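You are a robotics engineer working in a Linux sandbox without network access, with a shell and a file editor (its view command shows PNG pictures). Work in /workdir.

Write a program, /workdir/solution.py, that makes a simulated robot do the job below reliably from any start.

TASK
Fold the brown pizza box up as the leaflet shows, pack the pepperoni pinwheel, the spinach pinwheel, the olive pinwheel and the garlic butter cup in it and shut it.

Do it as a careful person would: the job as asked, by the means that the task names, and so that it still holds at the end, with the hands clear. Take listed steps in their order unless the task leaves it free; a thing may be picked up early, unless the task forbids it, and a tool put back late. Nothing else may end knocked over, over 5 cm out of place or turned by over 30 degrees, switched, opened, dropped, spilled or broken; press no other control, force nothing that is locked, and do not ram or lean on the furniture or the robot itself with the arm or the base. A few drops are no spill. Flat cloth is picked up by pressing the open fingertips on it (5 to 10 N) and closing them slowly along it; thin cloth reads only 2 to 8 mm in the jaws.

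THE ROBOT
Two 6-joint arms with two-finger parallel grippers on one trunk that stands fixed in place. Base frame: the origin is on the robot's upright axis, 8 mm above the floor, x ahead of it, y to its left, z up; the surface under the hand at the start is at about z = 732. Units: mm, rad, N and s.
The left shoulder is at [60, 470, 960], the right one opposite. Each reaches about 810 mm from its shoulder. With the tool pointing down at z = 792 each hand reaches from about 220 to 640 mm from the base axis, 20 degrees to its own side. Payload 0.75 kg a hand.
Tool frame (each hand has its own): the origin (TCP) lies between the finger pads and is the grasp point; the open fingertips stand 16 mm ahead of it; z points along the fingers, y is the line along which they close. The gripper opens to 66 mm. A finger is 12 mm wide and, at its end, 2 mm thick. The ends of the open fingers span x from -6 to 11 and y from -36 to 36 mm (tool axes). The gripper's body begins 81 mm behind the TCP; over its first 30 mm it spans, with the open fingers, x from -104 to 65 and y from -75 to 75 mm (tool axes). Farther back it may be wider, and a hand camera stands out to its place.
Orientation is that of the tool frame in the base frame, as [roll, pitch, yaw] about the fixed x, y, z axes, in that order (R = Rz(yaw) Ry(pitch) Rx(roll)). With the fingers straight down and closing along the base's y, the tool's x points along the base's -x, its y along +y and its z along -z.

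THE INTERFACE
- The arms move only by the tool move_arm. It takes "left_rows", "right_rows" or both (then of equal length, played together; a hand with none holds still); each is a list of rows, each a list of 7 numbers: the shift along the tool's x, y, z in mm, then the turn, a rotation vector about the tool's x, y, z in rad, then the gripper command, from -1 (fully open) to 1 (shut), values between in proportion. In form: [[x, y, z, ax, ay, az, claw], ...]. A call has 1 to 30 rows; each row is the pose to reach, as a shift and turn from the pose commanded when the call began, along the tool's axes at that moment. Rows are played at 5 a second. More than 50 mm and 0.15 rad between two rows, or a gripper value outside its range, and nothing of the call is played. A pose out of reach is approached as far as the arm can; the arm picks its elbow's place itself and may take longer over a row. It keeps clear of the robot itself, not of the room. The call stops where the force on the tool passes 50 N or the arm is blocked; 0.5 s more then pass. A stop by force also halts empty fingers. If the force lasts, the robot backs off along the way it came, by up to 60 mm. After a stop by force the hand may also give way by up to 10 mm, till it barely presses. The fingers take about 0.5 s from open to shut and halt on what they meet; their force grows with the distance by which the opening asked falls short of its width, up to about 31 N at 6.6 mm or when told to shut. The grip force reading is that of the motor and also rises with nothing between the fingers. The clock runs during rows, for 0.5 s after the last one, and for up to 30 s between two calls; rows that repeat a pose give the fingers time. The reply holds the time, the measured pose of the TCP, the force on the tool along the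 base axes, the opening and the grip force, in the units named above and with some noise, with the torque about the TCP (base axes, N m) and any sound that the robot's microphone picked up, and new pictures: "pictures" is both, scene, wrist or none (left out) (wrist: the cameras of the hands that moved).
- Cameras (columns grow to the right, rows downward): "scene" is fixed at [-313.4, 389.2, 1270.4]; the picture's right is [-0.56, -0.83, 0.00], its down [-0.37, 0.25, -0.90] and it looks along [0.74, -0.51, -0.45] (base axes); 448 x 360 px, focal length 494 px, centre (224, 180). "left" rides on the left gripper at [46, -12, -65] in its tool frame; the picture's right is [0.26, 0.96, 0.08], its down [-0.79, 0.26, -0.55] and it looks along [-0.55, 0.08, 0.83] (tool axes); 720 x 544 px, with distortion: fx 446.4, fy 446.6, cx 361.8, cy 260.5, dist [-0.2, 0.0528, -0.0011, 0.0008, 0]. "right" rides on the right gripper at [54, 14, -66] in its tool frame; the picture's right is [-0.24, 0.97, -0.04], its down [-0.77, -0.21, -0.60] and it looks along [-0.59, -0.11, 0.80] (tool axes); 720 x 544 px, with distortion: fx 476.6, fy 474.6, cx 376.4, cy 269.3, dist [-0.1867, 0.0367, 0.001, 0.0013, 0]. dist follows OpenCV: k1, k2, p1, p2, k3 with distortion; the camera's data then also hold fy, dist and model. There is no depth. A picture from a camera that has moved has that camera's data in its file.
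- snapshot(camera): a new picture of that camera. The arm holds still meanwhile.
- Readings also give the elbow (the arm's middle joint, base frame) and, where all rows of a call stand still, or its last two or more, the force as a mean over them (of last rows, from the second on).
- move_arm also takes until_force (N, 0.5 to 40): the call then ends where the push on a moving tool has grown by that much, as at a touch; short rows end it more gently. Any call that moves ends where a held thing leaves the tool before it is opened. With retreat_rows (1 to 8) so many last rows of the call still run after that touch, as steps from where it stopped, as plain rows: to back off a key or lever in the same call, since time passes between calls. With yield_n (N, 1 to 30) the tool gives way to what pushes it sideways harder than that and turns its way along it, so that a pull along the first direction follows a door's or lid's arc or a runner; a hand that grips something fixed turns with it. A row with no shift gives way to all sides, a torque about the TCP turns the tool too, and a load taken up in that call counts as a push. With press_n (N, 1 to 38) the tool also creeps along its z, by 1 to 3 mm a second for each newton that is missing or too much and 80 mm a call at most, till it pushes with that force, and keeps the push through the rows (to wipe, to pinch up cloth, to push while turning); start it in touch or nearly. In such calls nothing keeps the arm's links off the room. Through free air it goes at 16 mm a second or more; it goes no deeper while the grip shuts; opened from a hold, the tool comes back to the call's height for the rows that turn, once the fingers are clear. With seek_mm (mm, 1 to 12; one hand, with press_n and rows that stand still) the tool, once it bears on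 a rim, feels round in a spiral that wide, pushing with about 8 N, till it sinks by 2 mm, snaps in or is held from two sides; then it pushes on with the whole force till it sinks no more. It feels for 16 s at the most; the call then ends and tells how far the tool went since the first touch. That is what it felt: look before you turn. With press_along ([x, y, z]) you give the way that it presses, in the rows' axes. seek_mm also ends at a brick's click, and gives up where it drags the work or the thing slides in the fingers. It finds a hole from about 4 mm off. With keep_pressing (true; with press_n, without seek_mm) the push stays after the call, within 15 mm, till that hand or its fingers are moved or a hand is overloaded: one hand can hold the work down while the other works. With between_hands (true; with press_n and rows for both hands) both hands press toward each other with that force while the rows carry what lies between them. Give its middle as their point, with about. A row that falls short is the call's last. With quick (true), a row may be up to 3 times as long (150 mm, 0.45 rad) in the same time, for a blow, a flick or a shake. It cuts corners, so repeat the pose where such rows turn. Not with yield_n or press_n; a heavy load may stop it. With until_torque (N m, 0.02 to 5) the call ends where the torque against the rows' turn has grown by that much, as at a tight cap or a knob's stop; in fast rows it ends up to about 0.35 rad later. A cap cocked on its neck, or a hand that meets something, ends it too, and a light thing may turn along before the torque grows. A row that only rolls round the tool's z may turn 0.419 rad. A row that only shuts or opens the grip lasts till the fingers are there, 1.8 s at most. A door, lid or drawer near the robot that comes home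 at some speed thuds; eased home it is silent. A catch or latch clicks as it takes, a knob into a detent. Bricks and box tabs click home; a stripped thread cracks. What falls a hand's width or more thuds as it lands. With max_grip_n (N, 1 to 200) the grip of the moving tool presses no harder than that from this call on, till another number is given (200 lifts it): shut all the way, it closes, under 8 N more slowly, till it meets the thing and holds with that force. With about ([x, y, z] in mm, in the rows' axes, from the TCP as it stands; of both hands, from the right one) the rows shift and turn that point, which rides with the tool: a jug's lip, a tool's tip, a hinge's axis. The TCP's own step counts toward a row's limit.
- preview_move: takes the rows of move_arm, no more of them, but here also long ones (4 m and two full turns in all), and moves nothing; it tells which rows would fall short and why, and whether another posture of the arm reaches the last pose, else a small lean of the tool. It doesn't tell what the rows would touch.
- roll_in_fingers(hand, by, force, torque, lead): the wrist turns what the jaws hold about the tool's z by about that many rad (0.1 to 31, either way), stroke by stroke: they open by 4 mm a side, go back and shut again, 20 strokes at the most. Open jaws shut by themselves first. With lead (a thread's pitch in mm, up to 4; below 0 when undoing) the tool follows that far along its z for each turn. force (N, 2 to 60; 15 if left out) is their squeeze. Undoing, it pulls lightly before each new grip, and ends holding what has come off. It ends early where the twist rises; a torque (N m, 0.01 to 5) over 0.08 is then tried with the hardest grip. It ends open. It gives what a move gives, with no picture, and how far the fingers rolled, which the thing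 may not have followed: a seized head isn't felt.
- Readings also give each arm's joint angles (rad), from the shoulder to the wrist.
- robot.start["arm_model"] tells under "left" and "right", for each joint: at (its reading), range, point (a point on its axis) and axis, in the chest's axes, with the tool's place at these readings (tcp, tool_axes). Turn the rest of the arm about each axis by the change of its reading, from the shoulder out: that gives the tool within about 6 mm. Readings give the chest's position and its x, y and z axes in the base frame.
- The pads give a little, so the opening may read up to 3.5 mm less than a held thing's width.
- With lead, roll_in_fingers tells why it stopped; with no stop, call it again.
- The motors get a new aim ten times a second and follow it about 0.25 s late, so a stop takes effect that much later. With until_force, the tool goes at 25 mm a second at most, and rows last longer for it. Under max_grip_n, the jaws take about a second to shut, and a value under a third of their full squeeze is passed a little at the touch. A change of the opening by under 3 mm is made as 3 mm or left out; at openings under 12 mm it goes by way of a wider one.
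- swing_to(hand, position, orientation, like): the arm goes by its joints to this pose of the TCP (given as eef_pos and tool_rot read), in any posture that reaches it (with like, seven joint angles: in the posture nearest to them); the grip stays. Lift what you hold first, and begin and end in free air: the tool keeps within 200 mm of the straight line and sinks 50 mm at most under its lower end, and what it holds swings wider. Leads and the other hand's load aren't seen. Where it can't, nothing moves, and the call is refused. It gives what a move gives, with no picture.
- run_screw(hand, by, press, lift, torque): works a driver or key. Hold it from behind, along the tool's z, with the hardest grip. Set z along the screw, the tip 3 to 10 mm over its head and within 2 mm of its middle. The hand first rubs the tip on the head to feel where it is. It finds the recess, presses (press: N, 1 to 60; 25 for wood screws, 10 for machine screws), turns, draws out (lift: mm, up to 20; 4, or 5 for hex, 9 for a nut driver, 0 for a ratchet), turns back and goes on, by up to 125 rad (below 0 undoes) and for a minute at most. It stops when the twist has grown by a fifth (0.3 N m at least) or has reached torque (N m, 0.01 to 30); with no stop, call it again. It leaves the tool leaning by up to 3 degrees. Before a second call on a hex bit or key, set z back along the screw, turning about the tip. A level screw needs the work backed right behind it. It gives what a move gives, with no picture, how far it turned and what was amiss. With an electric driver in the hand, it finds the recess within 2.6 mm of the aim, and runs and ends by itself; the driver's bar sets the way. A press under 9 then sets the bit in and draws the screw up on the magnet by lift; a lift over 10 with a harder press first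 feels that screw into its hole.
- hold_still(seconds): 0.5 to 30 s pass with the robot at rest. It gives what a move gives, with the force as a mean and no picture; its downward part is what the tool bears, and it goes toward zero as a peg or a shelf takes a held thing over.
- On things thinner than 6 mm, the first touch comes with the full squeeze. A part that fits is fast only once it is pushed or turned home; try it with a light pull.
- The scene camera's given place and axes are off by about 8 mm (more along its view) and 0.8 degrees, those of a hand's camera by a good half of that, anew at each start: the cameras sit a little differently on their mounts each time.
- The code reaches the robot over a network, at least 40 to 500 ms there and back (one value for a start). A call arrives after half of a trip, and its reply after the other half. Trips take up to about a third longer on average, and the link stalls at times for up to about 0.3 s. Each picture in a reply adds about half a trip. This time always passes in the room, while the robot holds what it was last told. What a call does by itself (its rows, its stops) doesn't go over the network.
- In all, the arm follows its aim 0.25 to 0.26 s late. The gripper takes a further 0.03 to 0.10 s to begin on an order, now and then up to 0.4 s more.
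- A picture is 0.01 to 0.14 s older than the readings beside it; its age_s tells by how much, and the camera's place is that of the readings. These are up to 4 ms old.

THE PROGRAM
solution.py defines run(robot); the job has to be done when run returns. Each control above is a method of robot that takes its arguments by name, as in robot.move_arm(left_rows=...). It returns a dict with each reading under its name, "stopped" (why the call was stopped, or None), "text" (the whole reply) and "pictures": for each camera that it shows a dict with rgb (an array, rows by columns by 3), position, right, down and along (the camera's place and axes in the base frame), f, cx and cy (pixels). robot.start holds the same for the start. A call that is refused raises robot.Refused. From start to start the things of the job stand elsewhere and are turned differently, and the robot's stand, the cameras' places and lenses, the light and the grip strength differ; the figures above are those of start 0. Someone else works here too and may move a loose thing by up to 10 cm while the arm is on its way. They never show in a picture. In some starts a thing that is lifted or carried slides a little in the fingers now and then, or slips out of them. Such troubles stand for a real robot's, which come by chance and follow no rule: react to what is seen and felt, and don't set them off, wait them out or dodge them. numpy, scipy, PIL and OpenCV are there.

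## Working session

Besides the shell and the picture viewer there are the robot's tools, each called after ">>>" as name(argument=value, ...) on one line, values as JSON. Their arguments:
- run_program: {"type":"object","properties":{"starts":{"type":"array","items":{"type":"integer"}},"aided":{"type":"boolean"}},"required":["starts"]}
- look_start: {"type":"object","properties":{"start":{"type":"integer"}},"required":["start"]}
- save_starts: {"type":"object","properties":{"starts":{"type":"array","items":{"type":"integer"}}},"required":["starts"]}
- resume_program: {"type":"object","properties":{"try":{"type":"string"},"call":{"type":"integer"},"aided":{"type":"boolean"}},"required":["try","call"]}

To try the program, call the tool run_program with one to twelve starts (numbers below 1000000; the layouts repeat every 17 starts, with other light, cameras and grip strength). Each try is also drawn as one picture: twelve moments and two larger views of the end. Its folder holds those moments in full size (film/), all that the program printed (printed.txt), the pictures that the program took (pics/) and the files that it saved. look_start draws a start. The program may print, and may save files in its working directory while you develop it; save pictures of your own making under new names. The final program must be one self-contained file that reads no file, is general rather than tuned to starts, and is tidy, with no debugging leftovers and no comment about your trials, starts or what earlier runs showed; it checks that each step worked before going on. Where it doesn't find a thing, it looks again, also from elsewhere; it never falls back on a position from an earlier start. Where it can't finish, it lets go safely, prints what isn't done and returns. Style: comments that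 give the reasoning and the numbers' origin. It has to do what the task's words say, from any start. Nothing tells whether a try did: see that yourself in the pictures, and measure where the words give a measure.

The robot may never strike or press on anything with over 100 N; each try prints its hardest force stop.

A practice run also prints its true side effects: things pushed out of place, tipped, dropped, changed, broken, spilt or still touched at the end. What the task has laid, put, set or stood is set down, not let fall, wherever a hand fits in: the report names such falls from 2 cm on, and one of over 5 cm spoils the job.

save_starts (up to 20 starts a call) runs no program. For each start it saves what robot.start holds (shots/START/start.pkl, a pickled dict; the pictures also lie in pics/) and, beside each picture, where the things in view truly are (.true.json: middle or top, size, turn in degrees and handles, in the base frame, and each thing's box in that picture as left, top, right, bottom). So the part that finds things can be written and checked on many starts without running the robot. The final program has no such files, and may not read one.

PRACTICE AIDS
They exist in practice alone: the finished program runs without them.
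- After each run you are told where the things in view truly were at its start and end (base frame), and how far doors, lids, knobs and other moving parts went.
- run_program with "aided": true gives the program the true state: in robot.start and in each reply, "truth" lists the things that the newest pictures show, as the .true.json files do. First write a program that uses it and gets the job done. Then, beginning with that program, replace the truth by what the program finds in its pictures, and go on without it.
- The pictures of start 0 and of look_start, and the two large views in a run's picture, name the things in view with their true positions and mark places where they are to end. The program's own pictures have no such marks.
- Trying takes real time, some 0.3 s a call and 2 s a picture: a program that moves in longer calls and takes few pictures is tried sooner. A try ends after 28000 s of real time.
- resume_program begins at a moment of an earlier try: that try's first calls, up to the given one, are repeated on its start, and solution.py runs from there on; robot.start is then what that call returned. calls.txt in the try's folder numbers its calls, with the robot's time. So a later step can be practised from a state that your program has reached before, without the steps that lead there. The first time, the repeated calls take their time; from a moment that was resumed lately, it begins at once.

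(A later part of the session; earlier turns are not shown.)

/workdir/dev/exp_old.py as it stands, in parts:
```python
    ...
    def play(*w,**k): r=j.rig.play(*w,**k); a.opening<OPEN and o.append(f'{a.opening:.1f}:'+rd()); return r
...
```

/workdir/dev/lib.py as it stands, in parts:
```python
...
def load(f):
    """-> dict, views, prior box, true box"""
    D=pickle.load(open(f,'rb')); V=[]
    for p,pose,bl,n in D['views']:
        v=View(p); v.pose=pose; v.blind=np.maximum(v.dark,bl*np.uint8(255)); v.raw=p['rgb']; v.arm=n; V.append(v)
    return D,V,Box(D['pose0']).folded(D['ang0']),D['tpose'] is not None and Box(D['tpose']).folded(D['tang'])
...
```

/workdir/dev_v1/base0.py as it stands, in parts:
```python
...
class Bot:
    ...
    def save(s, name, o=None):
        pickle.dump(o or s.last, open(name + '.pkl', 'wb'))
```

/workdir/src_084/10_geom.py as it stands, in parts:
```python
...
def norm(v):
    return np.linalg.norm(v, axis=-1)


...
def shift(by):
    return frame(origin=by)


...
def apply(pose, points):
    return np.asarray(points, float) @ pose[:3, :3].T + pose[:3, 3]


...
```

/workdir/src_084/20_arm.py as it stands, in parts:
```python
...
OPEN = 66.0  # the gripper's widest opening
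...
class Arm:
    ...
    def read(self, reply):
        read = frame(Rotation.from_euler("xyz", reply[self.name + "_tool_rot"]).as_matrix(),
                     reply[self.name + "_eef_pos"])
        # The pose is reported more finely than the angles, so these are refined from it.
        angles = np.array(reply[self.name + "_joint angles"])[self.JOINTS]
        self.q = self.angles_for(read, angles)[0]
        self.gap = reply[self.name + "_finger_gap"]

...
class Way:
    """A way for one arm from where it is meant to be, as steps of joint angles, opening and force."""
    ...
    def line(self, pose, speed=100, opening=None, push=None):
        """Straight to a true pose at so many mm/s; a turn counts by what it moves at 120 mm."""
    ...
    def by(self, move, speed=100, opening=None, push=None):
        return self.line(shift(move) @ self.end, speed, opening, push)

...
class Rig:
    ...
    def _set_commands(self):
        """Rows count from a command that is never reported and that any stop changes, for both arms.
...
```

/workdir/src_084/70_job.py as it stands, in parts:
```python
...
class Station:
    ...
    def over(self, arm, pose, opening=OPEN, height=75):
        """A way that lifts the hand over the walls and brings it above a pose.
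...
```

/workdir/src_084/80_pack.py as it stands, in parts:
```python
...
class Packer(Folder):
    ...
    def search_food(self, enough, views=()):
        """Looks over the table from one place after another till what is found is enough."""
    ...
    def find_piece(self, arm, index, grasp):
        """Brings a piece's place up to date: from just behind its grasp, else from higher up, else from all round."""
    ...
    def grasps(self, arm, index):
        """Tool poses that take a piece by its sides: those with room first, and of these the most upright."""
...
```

```bash
cd /workdir && for r in runs/061* runs/062*; do echo "== $r"; grep -E '^G' $r/printed.txt | grep -v truth | cut -c1-230 | awk 'NR<=30'; done; ls runs/088_start215 | head -30; head -c 600 runs/088_start215/calls.txt
```

```text
== runs/061_start128
G piece [472.3 135.2 735.9]
G probe 1 56.0:55.9/0.2 55.4:55.1/0.0 54.8:55.1/0.1 54.2:53.9/0.2 53.6:53.9/0.0 53.0:52.9/0.0 52.4:52.9/0.1 51.8:51.9/0.0 51.2:51.0/0.7 50.6:48.8/1.7 16s 51.9/0.0 51.9/0.2 51.9/0.0
G probe 1 52.0:51.9/0.1 51.4:51.9/0.0 50.8:50.7/1.1 50.2:48.6/1.9 6s 48.6/1.8 48.6/1.1 48.6/1.9
G probe 1 51.8:51.7/0.2 51.2:51.7/0.0 50.6:50.8/0.9 50.0:50.0/0.8 49.4:49.3/0.6 48.8:49.0/1.3 48.2:48.5/2.1 13s 48.5/1.6 48.5/2.0 48.5/1.8
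G probe 1 49.9:48.5/1.8 2s
G probe 1 51.3:51.2/0.0 50.7:51.2/0.2 50.1:48.6/1.8 9s
G probe 1 51.5:51.5/0.0 50.9:50.8/0.6 50.3:50.3/0.9 49.7:49.8/1.0 49.1:49.1/1.6 8s
G probe 1 50.5:50.3/0.8 49.9:49.8/0.9 49.3:49.1/0.8 48.7:48.6/1.4 12s
G probe 1 50.4:48.6/1.6 2s mg 51.7/0.0 46.8/8.5 46.9/2.6
G probe 1 51.9:52.0/0.1 51.3:50.8/0.1 50.7:50.8/0.2 50.1:50.2/0.7 49.5:49.5/1.1 48.9:49.0/1.0 48.3:48.3/1.3 47.7:47.9/1.9 16s mg 47.8/1.6 47.8/1.3 47.8/1.9
G probe 1 49.1:49.1/1.1 48.5:48.6/0.9 47.9:47.9/1.6 4s mg 47.9/1.4 45.2/0.8 45.6/2.5
G probe 1 49.6:49.5/0.1 49.0:49.5/0.1 48.4:48.6/0.3 47.8:48.1/1.5 11s mg 48.1/0.6 44.7/3.5 44.9/3.2
G probe 1 49.3:49.0/0.0 48.7:49.0/0.0 48.1:48.1/0.0 47.5:46.2/2.7 6s mg 48.6/0.1 46.2/0.9 44.9/2.9
G probe 1 49.0:48.8/0.1 48.4:48.8/0.0 47.8:48.1/1.5 4s mg 48.1/1.8 46.1/0.7 46.1/1.4
G probe 1 49.4:49.0/0.0 48.8:49.0/0.1 48.2:48.1/0.0 47.6:47.4/1.0 47.0:46.9/1.0 46.4:42.0/14.1 9s mg 46.6/0.0 41.3/9.3 41.7/2.7
G piece [371.5  96.1 735.9]
G probe 3 56.0:55.6/0.0 55.4:55.6/0.1 54.8:54.6/0.0 54.2:54.6/0.0 53.6:53.6/0.3 53.0:52.5/0.0 52.4:52.4/0.1 51.8:51.3/0.4 51.2:51.5/0.0 50.6:50.8/0.3 50.0:50.0/0.6 49.4:49.1/0.9 48.8:47.9/1.0 48.2:48.5/1.2 47.6:47.9/1.9 28s 47.9/1
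G probe 3 49.0:49.3/1.1 48.4:48.6/1.1 47.8:48.1/1.3 47.2:47.8/2.3 6s 47.6/2.1 47.6/1.9 47.6/1.7
G probe 3 49.0:49.0/1.0 48.4:47.4/1.6 6s 47.4/1.8 47.4/2.0 47.4/1.7
G probe 3 50.2:50.3/0.9 49.6:49.5/1.0 49.0:49.0/1.0 48.4:48.5/1.6 10s
G probe 3 49.8:49.6/0.1 49.2:49.0/0.5 48.6:49.0/0.2 48.0:46.8/2.3 11s
G probe 3 49.3:49.0/0.3 48.7:49.0/0.0 48.1:48.5/1.3 47.5:47.8/1.3 46.9:47.3/0.7 46.3:46.6/1.5 9s
G probe 3 48.0:46.2/1.4 2s
G probe 3 49.7:50.0/0.1 49.1:49.0/0.4 48.5:48.3/0.9 47.9:47.9/0.7 47.3:47.4/0.8 46.7:46.9/1.6 9s mg 46.8/0.3 45.4/1.7 45.4/1.9
G probe 3 48.4:48.3/0.9 47.8:46.2/1.9 3s mg 49.0/0.0 44.9/2.0 45.1/2.4
G probe 3 49.3:49.0/0.1 48.7:49.0/0.1 48.1:48.5/1.2 47.5:47.8/0.8 46.9:47.1/0.8 46.3:46.6/1.2 45.7:46.2/1.8 11s mg 45.9/1.3 45.9/1.6 45.9/1.9
G probe 3 47.2:47.3/1.3 46.6:46.9/1.5 3s mg 46.8/1.1 44.9/2.4 44.9/3.1
G probe 3 47.8:47.8/0.0 47.2:47.4/0.0 46.6:46.8/1.3 46.0:46.2/1.7 6s mg 46.2/0.8 44.9/0.7 44.9/0.8
G probe 3 47.6:47.9/0.0 47.0:47.1/0.0 46.4:46.2/0.8 45.8:45.7/0.8 45.2:45.2/0.0 44.6:44.2/0.4 44.0:44.2/0.1 43.4:43.5/0.9 42.8:42.8/1.0 42.2:42.7/0.0 41.6:41.7/0.1 41.0:41.0/1.6 30s mg 41.0/1.0 40.5/1.1 40.5/1.5
G probe 3 42.6:43.0/0.1 42.0:42.0/0.3 41.4:41.3/0.8 40.8:40.6/1.2 40.2:40.1/1.3 39.6:39.3/0.1 39.0:39.3/0.1 38.4:38.4/0.3 37.8:37.7/1.1 37.2:37.2/0.7 36.6:36.4/2.7 23s mg 36.0/2.4 36.0/2.1 36.0/2.9
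== runs/062_start128
G piece [472.2 135.2 735.9]
G probe 1 57.0:57.0/0.0 54.0:54.1/0.0 51.0:51.2/0.4 48.0:47.8/0.0 45.0:45.1/0.8 42.0:41.5/0.2 39.0:38.8/0.9 36.0:36.0/1.5 36.0/1.5 23s
G probe 1 57.2:57.0/0.0 54.2:54.1/0.0 51.2:51.0/0.1 48.2:47.9/0.0 45.2:45.1/0.2 42.2:42.0/0.0 39.2:38.9/0.1 36.2:36.4/1.1 33.2:34.3/4.6 34.3/5.5 14s
G probe 1 57.4:57.0/0.0 54.4:54.1/0.1 51.4:51.0/0.1 48.4:47.9/0.2 45.4:45.1/0.0 42.4:42.0/0.2 39.4:38.9/0.0 36.4:36.4/0.5 33.4:34.3/5.4 34.3/5.2 16s
G probe 1 57.6:58.0/0.1 54.6:55.1/0.1 51.6:52.0/0.2 48.6:49.0/0.1 45.6:46.1/0.0 42.6:43.0/0.1 39.6:40.0/0.1 36.6:35.7/3.5 35.4/1.8 12s
G probe 1 57.8:58.0/0.0 54.8:55.1/0.1 51.8:52.0/0.1 48.8:49.0/0.0 45.8:46.1/0.0 42.8:43.0/0.1 39.8:40.0/0.1 36.8:35.0/2.5 35.0/2.0 12s
G probe 1 58.0:58.0/0.0 55.0:55.1/0.0 52.0:52.0/0.1 49.0:49.0/0.0 46.0:46.1/0.1 43.0:43.0/0.1 40.0:40.0/0.1 37.0:37.2/1.3 37.2/1.2 12s
G probe 1 58.2:58.0/0.0 55.2:55.1/0.1 52.2:52.0/0.1 49.2:49.0/0.1 46.2:46.1/0.2 43.2:43.0/0.1 40.2:40.0/0.0 37.2:37.2/0.9 34.2:34.7/0.1 31.2:31.5/0.1 31.5/0.1 21s
G probe 1 58.4:58.0/0.0 55.4:55.1/0.1 52.4:52.0/0.1 49.4:49.0/0.1 46.4:46.1/0.1 43.4:43.0/0.0 40.4:40.0/0.0 37.4:37.1/0.1 34.4:34.0/0.0 31.4:30.9/0.0 30.9/0.0 15s
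G probe 1 58.6:59.0/0.1 55.6:55.9/0.1 52.6:53.0/0.0 49.6:50.0/0.0 46.6:46.9/0.0 43.6:44.0/0.0 40.6:41.0/0.1 37.6:38.1/0.0 34.6:35.0/0.0 31.6:32.0/0.1 32.0/0.1 15s
G probe 1 58.8:59.0/0.1 55.8:55.9/0.1 52.8:53.0/0.0 49.8:50.0/0.1 46.8:46.9/0.1 43.8:44.0/0.0 40.8:41.0/0.2 37.8:38.1/0.0 34.8:35.0/0.1 31.8:32.0/0.1 32.0/0.1 14s
G probe 1 59.0:59.0/0.0 56.0:55.9/0.0 53.0:53.0/0.1 50.0:50.0/0.0 47.0:46.9/0.0 44.0:44.0/0.1 41.0:41.0/0.1 38.0:38.1/0.0 35.0:35.0/0.1 32.0:32.0/0.1 32.0/0.1 15s
G probe 1 59.2:59.0/0.0 56.2:55.9/0.0 53.2:53.0/0.0 50.2:50.0/0.1 47.2:46.9/0.0 44.2:44.0/0.1 41.2:41.0/0.0 38.2:38.1/0.1 35.2:35.0/0.1 32.2:32.0/0.0 32.0/0.1 15s
G probe 1 59.4:59.0/0.1 56.4:55.9/0.0 53.4:53.0/0.0 50.4:50.0/0.1 47.4:46.9/0.1 44.4:44.0/0.0 41.4:41.0/0.0 38.4:38.1/0.1 35.4:35.0/0.1 32.4:32.0/0.1 32.0/0.1 14s
G probe 1 59.6:60.0/0.0 56.6:57.0/0.0 53.6:54.1/0.1 50.6:51.0/0.0 47.6:47.9/0.0 44.6:45.1/0.1 41.6:42.0/0.1 38.6:38.9/0.0 35.6:36.0/0.0 32.6:33.0/0.2 33.0/0.1 15s
G probe 1 59.8:60.0/0.0 56.8:57.0/0.1 53.8:54.1/0.0 50.8:51.0/0.0 47.8:47.9/0.0 44.8:45.1/0.0 41.8:42.0/0.0 38.8:38.9/0.0 35.8:36.0/0.0 32.8:33.0/0.0 33.0/0.1 15s
G piece [371.8  96.  735.9]
G probe 3 57.0:57.0/0.0 54.0:54.1/0.1 51.0:51.2/0.6 48.0:47.9/0.1 45.0:44.0/1.0 42.0:42.3/3.8 42.3/3.8 14s
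G probe 3 57.2:57.0/0.0 54.2:54.1/0.1 51.2:51.0/0.2 48.2:47.9/0.1 45.2:45.6/1.2 42.2:41.8/0.1 39.2:39.3/2.7 38.8/1.7 12s
G probe 3 57.4:57.8/0.1 54.4:54.7/0.2 51.4:51.9/0.1 48.4:48.8/0.0 45.4:45.7/0.0 42.4:42.8/0.1 39.4:38.8/1.2 36.4:36.6/1.6 36.6/1.0 18s
G probe 3 57.6:57.6/0.0 54.6:54.6/0.1 51.6:51.7/0.0 48.6:48.6/0.0 45.6:45.6/0.0 42.6:42.7/0.0 39.6:39.6/0.1 36.6:34.9/4.3 34.2/19.3 16s
G probe 3 57.8:58.0/0.1 54.8:55.1/0.2 51.8:52.0/0.2 48.8:49.0/0.1 45.8:46.1/0.1 42.8:43.0/0.1 39.8:40.0/0.1 36.8:37.1/0.1 33.8:33.7/3.0 33.2/1.9 13s
G probe 3 58.0:58.0/0.0 55.0:55.1/0.0 52.0:52.0/0.0 49.0:49.0/0.1 46.0:46.1/0.1 43.0:43.0/0.1 40.0:40.0/0.1 37.0:37.1/0.0 34.0:33.3/17.4 33.8/0.1 13s
G probe 3 58.2:57.8/0.1 55.2:54.7/0.1 52.2:51.9/0.0 49.2:48.8/0.1 46.2:45.7/0.1 43.2:42.8/0.1 40.2:39.8/0.0 37.2:36.7/0.1 34.2:33.8/0.1 31.2:31.3/1.7 31.3/0.4 15s
G probe 3 58.4:58.0/0.0 55.4:55.1/0.1 52.4:52.0/0.0 49.4:49.0/0.1 46.4:46.1/0.0 43.4:43.0/0.0 40.4:40.0/0.1 37.4:37.1/0.1 34.4:34.0/0.1 31.4:31.5/0.9 31.5/1.1 17s
G probe 3 58.6:59.0/0.0 55.6:55.9/0.0 52.6:53.0/0.0 49.6:50.0/0.0 46.6:46.9/0.1 43.6:44.0/0.1 40.6:41.0/0.1 37.6:38.1/0.1 34.6:35.0/0.1 31.6:31.6/0.0 31.6/0.0 17s
G probe 3 58.8:58.7/0.1 55.8:55.6/0.0 52.8:52.5/0.0 49.8:49.6/0.1 46.8:46.6/0.0 43.8:43.5/0.0 40.8:40.6/0.1 37.8:37.6/0.0 34.8:34.7/0.0 31.8:31.6/0.1 31.6/0.0 14s
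G probe 3 59.0:58.7/0.0 56.0:55.6/0.1 53.0:52.5/0.1 50.0:49.6/0.1 47.0:46.6/0.0 44.0:43.5/0.2 41.0:40.6/0.2 38.0:37.6/0.0 35.0:34.7/0.1 32.0:31.6/0.1 31.6/0.0 14s
G probe 3 59.2:59.7/0.0 56.2:56.6/0.1 53.2:53.6/0.2 50.2:50.7/0.0 47.2:47.6/0.1 44.2:44.5/0.1 41.2:41.7/0.1 38.2:38.6/0.0 35.2:35.5/0.1 32.2:32.6/0.0 32.6/0.0 15s
G probe 3 59.4:59.7/0.0 56.4:56.6/0.0 53.4:53.6/0.0 50.4:50.7/0.0 47.4:47.6/0.1 44.4:44.5/0.0 41.4:41.7/0.0 38.4:38.6/0.1 35.4:35.5/0.1 32.4:32.6/0.1 32.6/0.0 15s
after_back.pkl
after_begin.pkl
after_centre.pkl
after_clear.pkl
after_fbe.pkl
after_ffe.pkl
after_flap.pkl
after_front.pkl
after_fside.pkl
after_fwing.pkl
after_nbe.pkl
after_nfe.pkl
after_nside.pkl
after_nwing.pkl
after_open.pkl
after_pack.pkl
after_roll.pkl
after_shut.pkl
calls.txt
film
film.png
pics
printed.txt
solution.py
w0031_food.pkl
w0035_food.pkl
w0038_food.pkl
w0047_food.pkl
w0050_food.pkl
w0059_food.pkl
1 1.0 s swing_to
2 2.0 s swing_to
3 7.4 s move_arm
4 14.3 s move_arm
5 16.5 s move_arm
6 16.8 s snapshot
7 20.7 s move_arm
8 21.0 s snapshot
9 25.4 s move_arm
10 25.6 s snapshot
11 29.0 s move_arm
12 29.2 s snapshot
13 33.8 s move_arm
14 34.1 s snapshot
15 38.0 s move_arm
16 38.3 s snapshot
17 44.7 s move_arm
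18 51.1 s move_arm
19 51.3 s snapshot
20 55.0 s move_arm
21 55.3 s snapshot
22 59.6 s move_arm
23 59.9 s snapshot
24 63.2 s move_arm
25 63.5 s snapshot
26 67.6 s move_arm
27 67.9 s snapshot
28 71.5 s move_arm
29 71.8 s snapshot
30 76.0 s snapshot
31 77.4 s hold_still
32 82.0 s move_arm
33
```

```bash
cd /workdir && cat > dev/t_grip.py <<'EOF'
import glob,re,pickle,sys,numpy as np
for d in sorted(glob.glob('runs/0[5-9][0-9]_*')+glob.glob('runs/1[0-9][0-9]_*')):
    try: L=open(d+'/printed.txt').read().split('\n')
    except Exception: continue
    G=[];full=0;prev=None
    P=[(m[1],float(m[2]),m[3],[(float(a),float(b)) for a,b in re.findall(r' g([\d.]+)/([\d.]+)',l)]) for l in L for m in [re.match(r'\[(\d+) (\d+)s\] P (\w+):',l)] if m]
    for i,(n,t,f,g) in enumerate(P):
        if g: full=max(full,max(b for a,b in g))
        if f=='carry' and i and P[i-1][2]=='carry' and P[i-1][3][0][0]>64 and g[0][0]<60 and i+1<len(P): G.append((g[0],P[i+1][3][0]))
    if len(G)<4: continue
    D=None
    for w in sorted(glob.glob(d+'/w*_food.pkl'))[:2]:
        try:
            T=pickle.load(open(w,'rb'))['T']; D={k[:3]:round(max(t['size'][:2])) for k,t in T.items() if 'pinw' in k or 'cup' in k}
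        except Exception as e: pass
    print(d[5:],f'full {full:.0f}',D and list(D.values()),' '.join(f'{a[0]:.1f}/{a[1]:.1f}'+(f'>{b[0]:.1f}/{b[1]:.1f}' if abs(a[0]-b[0])>.5 else '') for a,b in G))
EOF
python3 dev/t_grip.py | cut -c1-220
```

```text
050_start107 full 24 None 47.0/2.4 48.0/3.9 45.0/3.7>44.0/3.7 48.0/3.8
053_start121 full 4 None 46.0/1.3 47.0/3.4 49.0/2.3 49.0/1.6
053_start123 full 4 None 51.0/1.4 51.0/2.4 50.0/3.1>49.0/3.2 50.0/3.5
053_start126 full 25 None 49.0/3.1 50.0/1.7 50.0/2.9 45.0/2.5
053_start131 full 4 None 49.0/3.1 48.0/3.9 48.0/4.1 48.0/3.3 49.0/2.8
053_start133 full 23 None 49.0/2.3 49.0/2.0 48.0/2.7 49.0/1.2 48.0/3.5 49.0/1.7 48.0/2.5 49.0/2.5 48.0/2.9 49.0/3.3
058_start120 full 22 None 47.0/2.7 46.0/2.9 46.0/3.6 48.0/1.2 47.0/2.6 47.0/3.0 47.0/2.4 46.0/2.9 46.0/3.3 48.0/1.8
058_start121 full 29 None 0.0/22.9>66.0/0.1 45.0/1.5 48.0/2.7 49.0/2.9 48.0/4.3 48.0/3.8 45.0/3.2 49.0/2.0 48.0/3.2
058_start122 full 26 None 52.0/1.4 51.0/1.9 52.0/2.1 52.0/4.2 51.0/2.3 51.0/4.7 52.0/3.5 52.0/2.7
058_start126 full 25 None 50.0/2.5 50.0/2.2 50.0/2.8 46.0/2.5 51.0/1.9>50.0/0.9 49.0/2.2 50.0/1.6 46.0/1.0
058_start131 full 33 None 49.0/2.9 48.0/4.6 48.0/3.6 48.0/2.6 49.0/3.4 49.0/2.8 49.0/4.7 46.0/4.0 49.0/1.9
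058_start132 full 21 None 49.0/2.1 49.0/3.1 49.0/0.8 49.0/2.1 49.0/1.8>50.0/0.1 49.0/1.9 49.0/2.2 49.0/2.8 48.0/2.8
059_start119 full 29 None 49.0/2.9 52.0/2.0>0.0/5.1 51.0/2.1 52.0/3.7 50.0/2.4 51.0/3.6 50.0/3.4 52.0/4.4 50.0/3.1
059_start123 full 30 None 50.0/3.7 50.0/3.5 50.0/3.1 50.0/2.5
059_start125 full 29 None 48.0/1.6 48.0/1.6 48.0/4.0 47.0/4.1
059_start127 full 20 None 46.0/4.0 47.0/1.3 48.0/0.7 51.0/4.0 0.0/5.2>66.0/0.0 46.0/3.2 47.0/1.3 47.0/2.9 52.0/2.8
059_start128 full 8 None 45.0/7.6 49.0/2.5 49.0/1.7 47.0/2.4
059_start129 full 19 None 49.0/2.2 49.0/2.1 0.0/4.6>66.0/0.1 49.0/2.1 54.0/2.0>53.0/1.7 49.0/2.5 49.0/2.4 48.0/3.1 53.0/2.7
059_start130 full 33 None 47.0/4.1 46.0/3.7 50.0/3.7 48.0/3.1 48.0/3.5 47.0/1.3>45.0/4.2 49.0/4.2 0.0/0.0>66.0/0.0 48.0/3.0
059_start134 full 33 [48, 48, 48, 52] 48.0/1.8 45.0/1.3 46.0/2.8 46.0/2.2 45.0/4.0>46.0/4.0 44.0/4.5 49.0/2.3 46.0/2.9>44.0/12.0
059_start135 full 4 None 51.0/2.2>50.0/2.6 45.0/2.9 46.0/1.6 45.0/1.8
069_start123 full 30 None 50.8/2.4 50.6/2.0 50.2/1.4 49.9/4.2
069_start125 full 27 None 47.7/3.3 48.1/3.7 48.5/1.2 47.0/3.6 47.7/2.7 47.7/3.6 48.5/3.7 46.6/4.2
069_start130 full 28 None 47.6/1.3 47.0/1.8 49.8/3.7 47.6/3.0 47.9/3.1 46.2/4.0 49.3/4.5 46.5/4.6
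069_start135 full 23 None 50.4/2.3 45.7/2.0 45.7/2.5 44.6/2.1 45.7/1.4 45.0/3.9 50.0/3.2 45.4/1.5
070_start134 full 10 [48, 48, 48, 52] 45.2/2.9 0.3/0.1>65.6/0.0 0.0/4.8>65.6/0.0 0.0/10.5>66.0/0.1 0.0/9.3>65.6/0.1 0.2/0.1>66.0/0.1 0.0/9.9>65.6/0.1 0.2/0.1>66.0/0.1 0.0/0.1>66.0/0.0 0.0/6.5>66.0/0.0 0.0/7.9>66.0/0.0
071_start134 full 10 [48, 48, 48, 52] 45.2/3.2 0.3/0.0>65.6/0.0 0.0/5.7>66.0/0.2 0.0/0.0>65.8/0.0 0.0/9.6>66.0/0.1 0.0/7.3>65.6/0.1 0.0/9.7>66.0/0.2 0.0/0.0>65.6/0.1 0.0/9.3>65.6/0.0 0.0/10.4>65.6/0.1 0.0/0.0>66.0/0.1
074_start123 full 30 [51, 51, 51, 53] 50.5/4.0 50.2/2.4 49.7/2.9 50.6/2.4 49.9/3.1 50.8/2.8 49.0/4.0 50.8/2.1
074_start137 full 33 [48, 48, 48, 50] 47.2/2.8 46.6/5.0 46.4/4.2 46.6/4.9 46.8/4.6
074_start141 full 22 [49, 49, 49, 48] 46.8/2.8 48.2/3.4 47.6/2.8 49.0/2.4 44.6/1.6 46.7/3.3 48.0/2.5 48.2/2.6 44.8/3.0
074_start143 full 19 [52, 52, 52, 49] 46.1/2.0 49.5/2.3 49.7/3.0 50.4/1.7 50.8/1.4 49.5/1.4 45.2/2.3 49.7/2.9
074_start147 full 22 [49, 49, 49, 53] 49.9/2.8 47.7/2.1 48.3/3.2 47.7/2.5 49.6/3.2 48.3/2.7 47.0/3.3 47.7/1.3
074_start149 full 20 [50, 50, 50, 52] 49.1/2.6 49.0/2.0 47.4/3.1 47.4/1.8 49.0/1.7>48.3/1.6 48.6/1.6 49.1/2.0 49.1/1.5 47.4/2.1 48.1/3.0
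074_start150 full 25 [51, 51, 51, 52] 48.4/1.0 49.1/3.5 47.7/3.5 48.6/3.5 47.7/4.5 48.6/3.8 50.2/1.2>48.4/10.2 48.6/3.2 48.0/4.7
074_start151 full 24 [48, 48, 48, 52] 48.2/2.6 43.4/2.2 42.6/2.0 43.4/2.0 41.4/2.0 41.9/2.2 48.0/3.0 43.5/2.3
075_start136 full 29 [52, 56, 52, 52] 48.5/4.4 49.0/1.5 52.1/3.7 48.5/4.4 49.2/3.5 50.4/1.6 51.8/2.2 51.1/1.2
075_start137 full 5 [48, 48, 48, 50] 46.8/3.4 47.5/2.1 46.0/2.1 46.6/4.8 46.6/4.6
075_start138 full 33 [51, 51, 51, 49] 45.8/2.6 48.4/4.0 48.8/2.2 48.5/2.8 45.5/2.3 48.9/2.9 48.6/2.3 47.5/3.8
075_start139 full 28 [54, 54, 54, 54] 50.8/3.6 51.8/2.4 50.8/2.7 51.8/3.4 50.4/3.2 52.2/2.2 51.1/2.7 52.2/2.9
075_start140 full 25 [51, 51, 51, 53] 0.0/0.1>65.8/0.0 48.1/3.6 49.0/2.7 49.7/3.3 47.8/2.1
075_start142 full 27 [50, 50, 50, 51] 48.4/1.3 47.5/2.5 48.2/2.8 46.4/3.5 48.4/1.1 47.5/2.8 48.2/1.4 46.4/3.7
075_start144 full 22 [49, 49, 49, 56] 46.1/1.7 51.6/0.7 44.9/0.9>45.8/3.2 43.7/6.7 45.9/2.6>46.5/1.8 45.9/1.8 51.5/3.6 42.2/2.1
075_start164 full 4 [49, 49, 49, 53] 49.9/3.6 44.5/2.8 47.6/2.5 45.6/3.8
078_start164 full 26 [49, 49, 49, 53] 46.4/4.4 45.6/2.3 49.5/3.3 45.6/3.6
079_start137 full 26 [48, 48, 48, 50] 45.8/3.4 47.5/2.0 47.0/3.3 46.6/4.4
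080_start140 full 4 [51, 51, 51, 53] 48.1/3.5 49.5/3.4 48.8/1.4 48.5/3.1
081_start145 full 31 [53, 53, 53, 52] 51.5/1.0 48.5/3.5 49.2/3.9 50.5/2.9 49.8/1.7 49.2/3.7 51.5/2.2 49.0/2.2
081_start146 full 30 [50, 50, 50, 56] 47.6/4.2 47.6/2.9 49.0/1.6 52.8/3.4 47.6/2.8 48.6/1.9 47.9/2.7 52.1/2.9
081_start148 full 23 [50, 50, 50, 49] 47.8/2.2 47.5/1.8 47.0/1.7 46.2/4.0 45.5/3.7 48.2/2.0 45.2/2.9 45.8/2.2
081_start152 full 33 [47, 47, 47, 54] 50.5/3.1 45.2/0.7 44.5/2.4 44.1/2.4
081_start153 full 32 [52, 52, 52, 56] 48.8/3.3 48.1/4.6 51.8/2.6 50.3/2.8 49.2/4.3 48.8/4.0 51.8/2.7 49.6/4.3
081_start154 full 24 [48, 48, 48, 50] 46.5/2.6 46.5/2.6 47.1/1.5 46.5/2.8 46.5/2.4 46.5/3.6 45.6/1.5 46.2/3.7 46.8/2.6
081_start155 full 33 [51, 51, 51, 49] 45.7/2.8 48.6/4.5 49.9/1.2 48.2/4.3 45.4/3.0 49.0/3.2 48.4/4.6 49.0/2.2
081_start156 full 27 [54, 54, 54, 54] 51.4/1.6 51.9/2.7 50.7/2.6 51.8/4.2 51.9/2.7 50.7/2.7 51.1/4.4 52.0/2.9
083_start152 full 4 [47, 47, 54, 47] 49.8/4.2 44.5/2.6 44.5/2.4 44.1/2.1
084_start152 full 4 [47, 47, 54, 47] 49.8/3.8 44.5/2.4 44.5/2.8 42.6/4.5
086_start207 full 4 [54, 54, 54, 54] 50.9/3.2 52.0/3.3 50.9/3.6 52.5/2.8
088_start207 full 22 [54, 54, 54, 54] 50.9/3.1 52.0/3.6 51.0/3.1 52.2/4.3 50.9/3.5 52.2/3.2 51.8/1.2 52.0/4.3
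088_start208 full 26 [51, 51, 51, 53] 49.5/3.6 49.9/3.1 49.2/2.8 50.2/3.3 49.4/3.1 50.0/3.2 49.5/3.4 50.7/1.7
088_start209 full 23 [49, 49, 49, 48] 46.6/3.1 48.5/0.9 47.5/2.8 44.6/3.1 47.5/2.4 46.8/3.2 46.6/3.5 44.9/3.0
088_start210 full 23 [50, 50, 50, 51] 47.2/2.2 46.8/2.2 48.0/2.4 46.0/3.1 48.0/2.7 47.2/2.1 46.8/3.3 46.0/2.1
088_start211 full 28 [52, 52, 52, 49] 45.4/1.2 49.0/4.1 50.6/1.8 50.2/1.9 49.0/3.8 45.4/1.3 50.2/2.4 49.0/4.3
088_start212 full 33 [49, 49, 49, 56] 46.8/4.0 0.0/10.5>66.0/0.1 52.0/2.9 47.5/1.3 45.8/3.9 47.2/2.5 46.5/4.2 52.5/3.3 46.5/3.2
088_start213 full 27 [53, 53, 53, 52] 48.4/3.4 48.8/1.5>45.2/7.8 48.8/2.3 48.4/4.4 42.8/3.1 48.4/4.0 48.8/1.7 49.2/2.6
088_start215 full 27 [49, 49, 49, 53] 50.2/3.6 39.4/8.9>38.3/4.2 41.4/10.2>40.5/3.4 42.2/2.7 38.3/3.2 49.1/3.5 37.8/3.0 40.7/3.4
```

```bash
cd /workdir && cat dev/exp.py >> dev/exp_old.py; cat > dev/exp.py <<'EOF'
def gsetup(j):
    j.food=j.search_food(lambda f:len(f)>=4)[:4]
    T={k:apply(j.E,t['centre']) for k,t in j.spy.T.items() if 'pinw' in k or 'cup' in k}
    names=[min(T,key=lambda k:norm(T[k]-f)) for f in j.food]
    return sorted(range(4),key=lambda i:('cup' not in names[i],names[i])),names
def goto(j,i,a):
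    g=j.grasps(a,i)[0]; j.find_piece(a,i,g); g=j.grasps(a,i)[0]; j.find_piece(a,i,g); g=j.grasps(a,i)[0]
    j.play(j.over(a,g,height=64).line(shift(25*Z)@g,60).line(g,40)); return g
def rd(j,t0=None):
    r=j.spy.last; return (f"{r['clock']-t0:.1f}s:" if t0 else '')+f"{r['left_finger_gap']:.1f}/{r['left_grasp_force']:.1f}"+('!' if r['stopped'] else '')
def raw(j,ops,dx=0,**k):
    o=j.spy.r.move_arm(left_rows=[[dx,0,0,0,0,0,float(1-2*op/OPEN)] for op in ops],**k); j.spy.last=o; j.spy.n+=1; return o
def still(j,s=.5):
    o=j.spy.r.hold_still(seconds=s); j.spy.last=o; j.spy.n+=1; return o
def ga(j):
    order,names=gsetup(j); a=j.left
    for i,mgs in zip(order,((200,6,2),(200,),(9,),(5,))):
        goto(j,i,a)
        for mg in mgs:
            for W in (np.arange(52,47,-1.) if 'cup' in names[i] else np.arange(50.5,43.4,-.5)):
                t=j.spy.last['clock']; raw(j,[W],max_grip_n=mg); o=[rd(j,t)]
                for k in range(5): still(j); o.append(rd(j))
                raw(j,[OPEN,OPEN]); print('G',names[i][:5],mg,W,*o); j.rig._set_commands()
        j.play(Way(a).by(70*Z))
EOF
./mk ga 088_215 begin -n
```

```text
resume runs/088_start215 31
```

>>> resume_program(try="088_start215", call=31, aided=true)

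```text
start 215: the program ran to its end; ended at 844 s after 583 calls; force stops 0; side effects: pinwheel broken; pinwheel broken; pinwheel broken; picture: runs/089_start215/film.png
truly, at the start (base frame, mm): brown pizza box middle [291.0, -163.0, 732.0], turned -179.0 degrees; pepperoni pinwheel middle [449.0, 191.0, 740.0], turned 29.0 degrees; brown pizza box inside top [292.0, -164.0, 733.0], turned -179.0 degrees; spinach pinwheel middle [525.0, 41.0, 740.0], turned -83.0 degrees; olive pinwheel middle [384.0, 157.0, 740.0], turned -150.0 degrees; brown pizza box inner wall middle [290.0, 17.0, 732.0], turned to 0.0 degrees (shut 90.0, open 0.0); brown pizza box left front ear middle [407.0, -39.0, 732.0], turned to -0.0 degrees (shut 90.0, open 0.0); brown pizza box wall top middle [290.0, -11.0, 732.0], turned to -0.0 degrees (shut 90.0, open 0.0); brown pizza box front wall middle [290.0, -40.0, 732.0], turned to -0.0 degrees (shut 90.0, open 0.0); brown pizza box left side middle [409.0, -161.0, 732.0], turned to 0.0 degrees (shut 90.0, open 0.0); brown pizza box back wall middle [293.0, -285.0, 732.0], turned to -0.0 degrees (shut 90.0, open 0.0); brown pizza box left back ear middle [410.0, -283.0, 732.0], turned to 0.0 degrees (shut 90.0, open 0.0); pizza box leaflet middle [611.0, -264.0, 863.0], turned -87.0 degrees; brown pizza box lid middle [294.0, -402.0, 732.0], turned to 0.0 degrees (shut 90.0, open 0.0); brown pizza box left lid wing middle [401.0, -404.0, 732.0], turned to 0.0 degrees (shut 90.0, open 0.0)
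truly, at the end (base frame, mm): brown pizza box middle [291.0, -163.0, 732.0], turned -179.0 degrees; pepperoni pinwheel middle [472.0, 271.0, 740.0], turned 21.0 degrees; brown pizza box inside top [292.0, -164.0, 733.0], turned -179.0 degrees; spinach pinwheel middle [524.0, 41.0, 740.0], turned -85.0 degrees; olive pinwheel middle [384.0, 158.0, 740.0], turned -150.0 degrees; garlic butter cup middle [242.0, 132.0, 741.0], turned -49.0 degrees; brown pizza box left front ear middle [407.0, -39.0, 732.0], turned to -0.0 degrees (shut 90.0, open 0.0); brown pizza box back wall middle [293.0, -285.0, 732.0], turned to -0.0 degrees (shut 90.0, open 0.0); brown pizza box left back ear middle [410.0, -283.0, 732.0], turned to 0.0 degrees (shut 90.0, open 0.0); brown pizza box left lid wing middle [401.0, -404.0, 732.0], turned to 0.0 degrees (shut 90.0, open 0.0); brown pizza box lid middle [294.0, -402.0, 732.0], turned to 0.0 degrees (shut 90.0, open 0.0); brown pizza box left side middle [409.0, -161.0, 732.0], turned to 0.0 degrees (shut 90.0, open 0.0); brown pizza box inner wall middle [290.0, 17.0, 732.0], turned to 0.0 degrees (shut 90.0, open 0.0); brown pizza box wall top middle [290.0, -11.0, 732.0], turned to -0.0 degrees (shut 90.0, open 0.0); brown pizza box front wall middle [290.0, -40.0, 732.0], turned to -0.0 degrees (shut 90.0, open 0.0); brown pizza box right back ear middle [176.0, -285.0, 732.0], turned to 0.0 degrees (shut 90.0, open 0.0)
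truly, parts that move: brown pizza box inner wall turns from 90 (shut) to 0 (open) degrees: 0 at the start, 0 to 0 on the way, 0 at the end; brown pizza box left front ear turns from 90 (shut) to 0 (open) degrees: -0 at the start, -0 to -0 on the way, -0 at the end; brown pizza box wall top turns from 90 (shut) to 0 (open) degrees: -0 at the start, -0 to -0 on the way, -0 at the end; brown pizza box front wall turns from 90 (shut) to 0 (open) degrees: -0 at the start, -0 to -0 on the way, -0 at the end; brown pizza box left side turns from 90 (shut) to 0 (open) degrees: 0 at the start, 0 to 0 on the way, 0 at the end; brown pizza box back wall turns from 90 (shut) to 0 (open) degrees: -0 at the start, -0 to -0 on the way, -0 at the end; brown pizza box left back ear turns from 90 (shut) to 0 (open) degrees: 0 at the start, 0 to 0 on the way, 0 at the end; brown pizza box lid turns from 90 (shut) to 0 (open) degrees: 0 at the start, 0 to 0 on the way, 0 at the end
```

```bash
cd /workdir && grep '^G' runs/089_start215/printed.txt | cut -c1-120
```

```text
G garli 200 52.0 1.2s:51.9/0.1 51.9/0.4 51.9/0.1 51.9/0.1 51.9/0.4 51.9/0.0
G garli 200 51.0 1.3s:51.0/0.0 51.0/0.0 51.0/0.1 51.0/0.1 51.0/0.1 51.0/0.0
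G garli 200 50.0 1.1s:50.4/1.3 50.4/1.3 50.4/0.9 50.4/1.4 50.4/1.7 50.4/1.9
G garli 200 49.0 1.2s:50.2/4.3 50.2/4.2 50.2/4.1 50.2/4.1 50.2/3.8 50.2/4.5
G garli 200 48.0 1.2s:50.2/9.6 50.2/10.3 50.2/10.1 50.2/9.7 50.2/9.9 50.2/9.9
G garli 6 52.0 1.8s:51.0/0.2 51.0/0.2 51.0/0.1 51.0/0.0 51.0/0.0 51.0/0.0
G garli 6 51.0 1.6s:51.0/0.4 51.0/0.1 51.0/0.0 51.0/0.1 51.0/0.0 51.0/0.1
G garli 6 50.0 1.6s:51.0/0.2 51.0/0.0 51.0/0.0 51.0/0.0 51.0/0.2 51.0/0.0
G garli 6 49.0 2.5s:49.9/5.5 49.9/6.0 49.9/5.6 49.9/6.0 49.9/5.8 49.9/6.1
G garli 6 48.0 1.8s:49.7/6.1 49.7/6.1 49.7/6.4 49.7/5.9 49.7/6.4 49.7/6.4
G garli 2 52.0 1.6s:50.8/0.2 50.8/0.2 50.8/0.0 50.8/0.0 50.8/0.0 50.8/0.0
G garli 2 51.0 1.7s:50.8/0.3 50.8/0.0 50.8/0.1 50.8/0.1 50.8/0.1 50.8/0.0
G garli 2 50.0 1.9s:50.8/0.0 50.8/0.1 50.8/0.1 50.8/0.1 50.8/0.0 50.8/0.0
G garli 2 49.0 1.9s:49.7/13.3 49.7/3.6 49.7/3.2 49.7/3.0 49.7/3.4 49.7/3.3
G garli 2 48.0 1.7s:49.5/6.1 49.5/2.8 49.5/3.2 49.5/3.7 49.5/3.6 49.5/3.5
G olive 200 50.5 1.1s:50.6/0.0 50.6/0.1 50.6/0.0 50.6/0.1 50.6/0.0 50.6/0.1
G olive 200 50.0 1.2s:49.5/0.0 49.5/0.1 49.5/0.1 49.5/0.2 49.5/0.0 49.5/0.1
G olive 200 49.5 1.0s:49.5/0.0 49.5/0.1 49.5/0.0 49.5/0.0 49.5/0.1 49.5/0.1
G olive 200 49.0 1.1s:48.6/0.0 48.6/0.1 48.6/0.0 48.6/0.1 48.6/0.1 48.6/0.0
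G olive 200 48.5 1.2s:48.6/0.1 48.6/0.1 48.6/0.1 48.6/0.1 48.6/0.1 48.6/0.0
G olive 200 48.0 1.2s:47.7/0.5 47.7/0.3 47.7/0.4 47.7/0.0 47.7/0.6 47.7/0.4
G olive 200 47.5 1.9s:47.3/0.0 47.3/0.1 47.3/0.0 47.3/0.0 47.3/0.1 47.3/0.0
G olive 200 47.0 1.2s:47.1/0.0 47.1/0.1 47.1/0.2 47.1/0.0 47.1/0.0 47.1/0.0
G olive 200 46.5 1.2s:47.1/0.0 47.1/0.1 47.1/0.0 47.1/0.1 47.1/0.2 47.1/0.0
G olive 200 46.0 1.1s:46.0/0.1 46.0/0.1 46.0/0.1 46.0/0.1 46.0/0.1 46.0/0.1
G olive 200 45.5 1.2s:45.1/0.2 45.1/0.0 45.1/0.1 45.1/0.0 45.1/0.1 45.1/0.2
G olive 200 45.0 1.1s:45.1/0.0 45.1/0.0 45.1/0.1 45.1/0.0 45.1/0.0 45.1/0.1
G olive 200 44.5 1.2s:44.2/0.5 44.2/0.4 44.2/0.7 44.2/0.6 44.2/0.8 44.2/0.7
G olive 200 44.0 1.2s:44.2/0.7 44.2/0.3 44.2/0.3 44.2/1.4 44.2/0.7 44.2/0.6
G olive 200 43.5 1.2s:43.1/0.1 43.1/1.2 43.1/0.8 43.1/0.7 43.1/0.8 43.1/0.9
G peppe 9 50.5 1.7s:51.0/0.0 51.0/0.1 51.0/0.0 51.0/0.0 51.0/0.1 51.0/0.1
G peppe 9 50.0 1.7s:51.0/0.1 51.0/0.1 51.0/0.2 51.0/0.1 51.0/0.0 51.0/0.0
G peppe 9 49.5 1.7s:51.0/0.1 51.0/0.2 51.0/0.0 51.0/0.1 51.0/0.0 51.0/0.0
G peppe 9 49.0 2.0s:48.6/1.8 48.2/0.3 48.2/0.2 48.2/1.0 48.2/0.1 48.2/0.6
G peppe 9 48.5 1.8s:48.8/0.3 48.6/0.2 48.6/0.5 48.6/0.5 48.6/0.9 48.6/0.1
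G peppe 9 48.0 1.8s:48.2/0.6 48.0/0.1 48.0/0.5 48.0/0.4 48.0/0.6 48.0/0.3
G peppe 9 47.5 2.1s:47.3/0.5 47.3/0.1 47.3/0.0 47.3/0.1 47.3/0.0 47.3/0.1
G peppe 9 47.0 2.0s:48.6/0.0 48.6/0.1 48.6/0.1 48.6/0.2 48.6/0.0 48.6/0.1
G peppe 9 46.5 2.0s:47.7/0.2 47.7/0.0 47.7/0.0 47.7/0.1 47.7/0.1 47.7/0.0
G peppe 9 46.0 2.0s:47.7/0.1 47.7/0.0 47.7/0.1 47.7/0.0 47.7/0.1 47.7/0.2
G peppe 9 45.5 2.2s:47.7/0.1 44.9/0.1 44.9/0.1 44.9/0.1 44.9/0.0 44.9/0.0
G peppe 9 45.0 2.2s:44.9/0.2 44.9/0.1 44.9/0.1 44.9/0.1 44.9/0.1 44.9/0.1
G peppe 9 44.5 2.1s:44.9/0.0 44.9/0.1 44.9/0.1 44.9/0.0 44.9/0.0 44.9/0.0
G peppe 9 44.0 2.0s:44.9/0.0 44.9/0.0 44.9/0.0 44.9/0.1 44.9/0.0 44.9/0.1
G peppe 9 43.5 2.2s:44.9/0.1 44.9/0.0 44.9/0.1 44.9/0.0 44.9/0.2 44.9/0.0
G spina 5 50.5 1.7s:49.7/0.1 49.7/0.1 49.7/0.0 49.7/0.0 49.7/0.1 49.7/0.0
G spina 5 50.0 1.9s:50.8/0.2 50.8/0.1 50.8/0.0 50.8/0.0 50.8/0.0 50.8/0.0
G spina 5 49.5 1.8s:50.8/0.0 50.8/0.1 50.8/0.1 50.8/0.0 50.8/0.1 50.8/0.0
G spina 5 49.0 1.8s:49.7/0.1 49.7/0.0 49.7/0.0 49.7/0.1 49.7/0.0 49.7/0.0
G spina 5 48.5 1.9s:48.4/0.0 48.4/0.1 48.4/0.1 48.4/0.1 48.4/0.0 48.4/0.1
G spina 5 48.0 2.0s:48.2/0.3 48.2/0.8 48.2/1.0 48.2/0.1 48.2/0.5 48.2/0.2
G spina 5 47.5 1.9s:46.2/3.0 48.6/0.0 48.6/0.1 48.6/0.0 48.6/0.0 48.6/0.0
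G spina 5 47.0 1.7s:46.9/5.4 45.5/2.1 45.5/2.5 45.5/2.3 45.5/2.4 45.5/2.1
G spina 5 46.5 2.9s:46.9/0.0! 46.9/0.1 46.9/0.2 46.9/0.1 46.9/0.0 46.9/0.1
G spina 5 46.0 2.0s:46.9/0.0 46.9/0.0 46.9/0.1 46.9/0.0 46.9/0.1 46.9/0.1
G spina 5 45.5 2.1s:46.9/0.2 46.9/0.0 46.9/0.0 46.9/0.1 46.9/0.0 46.9/0.1
G spina 5 45.0 1.9s:45.1/0.2 45.1/0.1 45.1/0.0 45.1/0.0 45.1/0.1 45.1/0.0
G spina 5 44.5 2.2s:45.1/0.1 45.1/0.0 45.1/0.0 45.1/0.1 45.1/0.0 45.1/0.2
G spina 5 44.0 2.3s:45.5/0.0 45.5/0.0 45.5/0.0 45.5/0.0 45.5/0.0 45.5/0.1
G spina 5 43.5 2.3s:44.7/0.0 44.7/0.1 44.7/0.0 44.7/0.1 44.7/0.1 44.7/0.0
```

```bash
cd /workdir && grep '^G truth' runs/062_start128/printed.txt | cut -c1-900; ls runs/089_start215/pics | tail -5; ls runs/089_start215/film; ls runs/088_start215/pics | sed -n '28,50p' | tr '\n' ' '
```

```text
G truth [{'name': 'pepperoni pinwheel', 'centre': [374.0, 196.0, 746.0], 'size': [53.0, 53.0, 20.0], 'yaw': 135.0, 'tilt': 0, 'foot_top_z': [735.0, 756.0]}, {'name': 'spinach pinwheel', 'centre': [471.0, 129.0, 746.0], 'size': [53.0, 53.0, 20.0], 'yaw': 126.0, 'tilt': 0, 'foot_top_z': [735.0, 756.0]}]
G truth [{'name': 'pepperoni pinwheel', 'centre': [374.0, 196.0, 746.0], 'size': [53.0, 53.0, 20.0], 'yaw': 135.0, 'tilt': 0, 'foot_top_z': [735.0, 756.0]}, {'name': 'spinach pinwheel', 'centre': [471.0, 129.0, 746.0], 'size': [53.0, 53.0, 20.0], 'yaw': 126.0, 'tilt': 0, 'foot_top_z': [735.0, 756.0]}]
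G truth [{'name': 'pepperoni pinwheel', 'centre': [377.0, 196.0, 746.0], 'size': [53.0, 53.0, 20.0], 'yaw': 128.0, 'tilt': 0, 'foot_top_z': [735.0, 756.0]}, {'name': 'spinach pinwheel', 'centre': [471.0, 129.0, 746.0], 'size': [53.0, 53.0, 20.0], 'yaw': 126.0, 'tilt': 0, 'foot_top_z': [735.0, 756.0]}]
521_left.png
524_left.json
524_left.png
666_scene.json
666_scene.png
00_0s.png
01_45s.png
02_76s.png
03_118s.png
04_164s.png
05_226s.png
06_280s.png
07_384s.png
08_528s.png
09_687s.png
10_764s.png
11_844s.png
036_left.png 038_left.json 038_left.png 039_scene.json 039_scene.png 046_left.json 046_left.png 050_left.json 050_left.png 062_left.json 062_left.png 065_left.json 065_left.png 077_left.json 077_left.png 080_left.json 080_left.png 091_left.json 091_left.png 095_left.json 095_left.png 097_left.json 097_left.png 
```

```bash
cd /workdir && python3 -c "
from PIL import Image
d='runs/088_start215/pics/'
ims=[Image.open(d+f'{n}_left.png') for n in ('065','077','080','091')]
W=Image.new('RGB',(1440,1088))
for i,m in enumerate(ims): W.paste(m,((i%2)*720,(i//2)*544))
W.save('v/dent.png')"
```

```text
(no output)
```

View /workdir/v/dent.png

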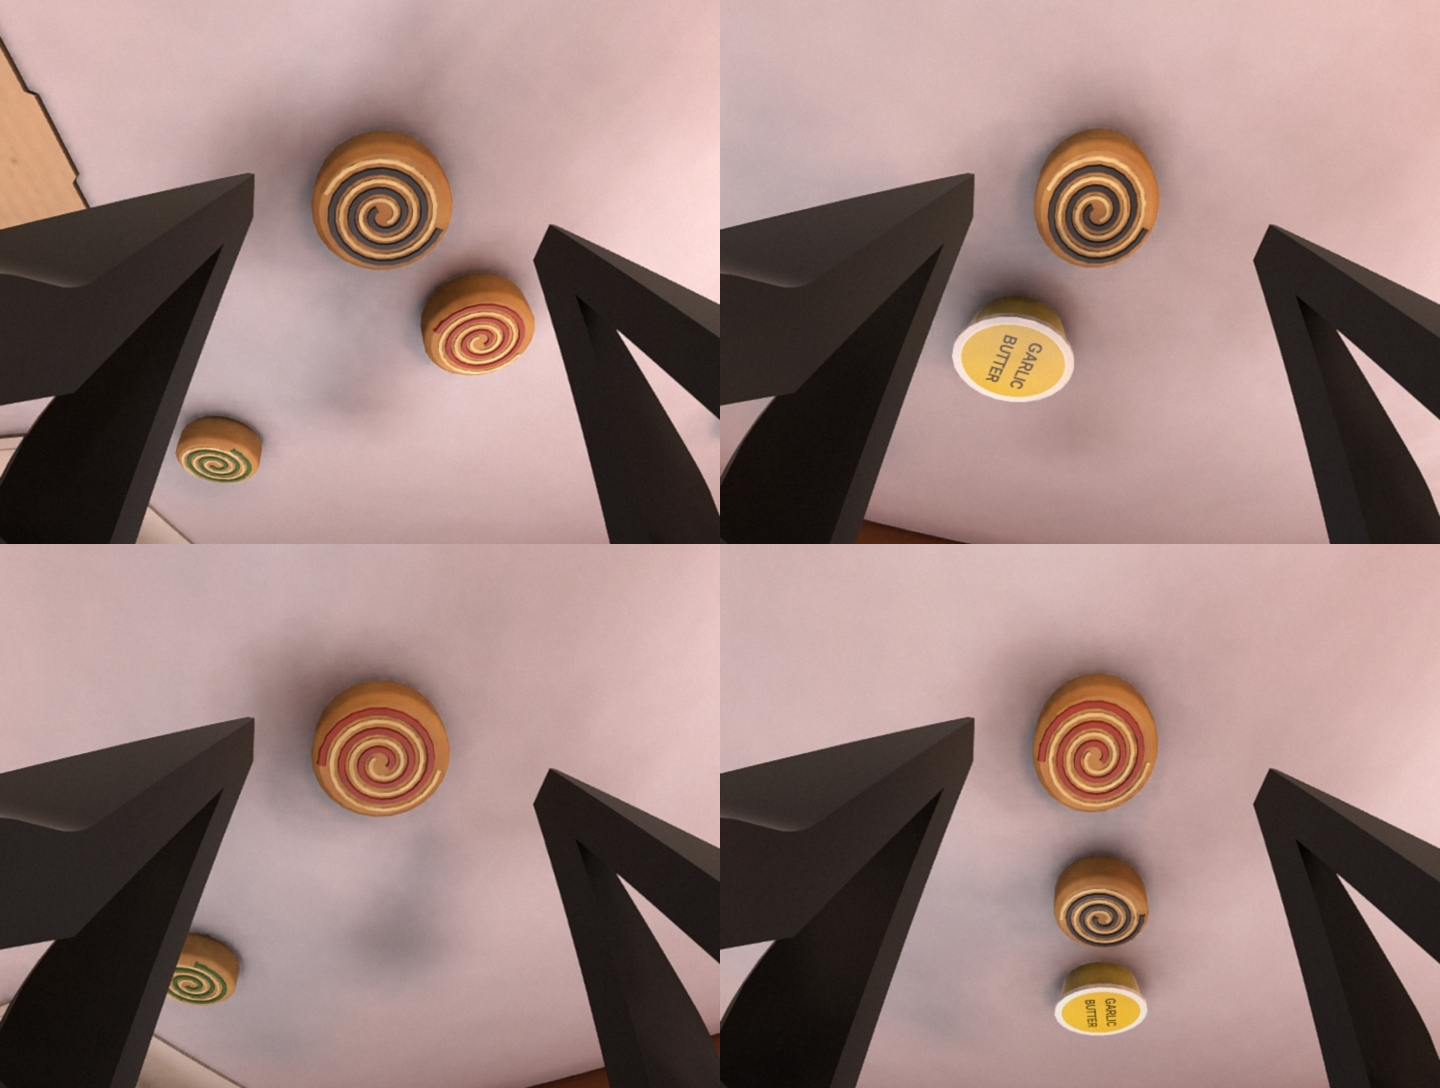

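```bash
cd /workdir; sed -i 's/for i,mgs in zip(order,((200,6,2),(200,),(9,),(5,))):/for i,mgs in zip(order[1:],((200,),(9,),(2,))):/' dev/exp.py && ./mk ga 088_212 begin -n
```

```text
resume runs/088_start212 31
```

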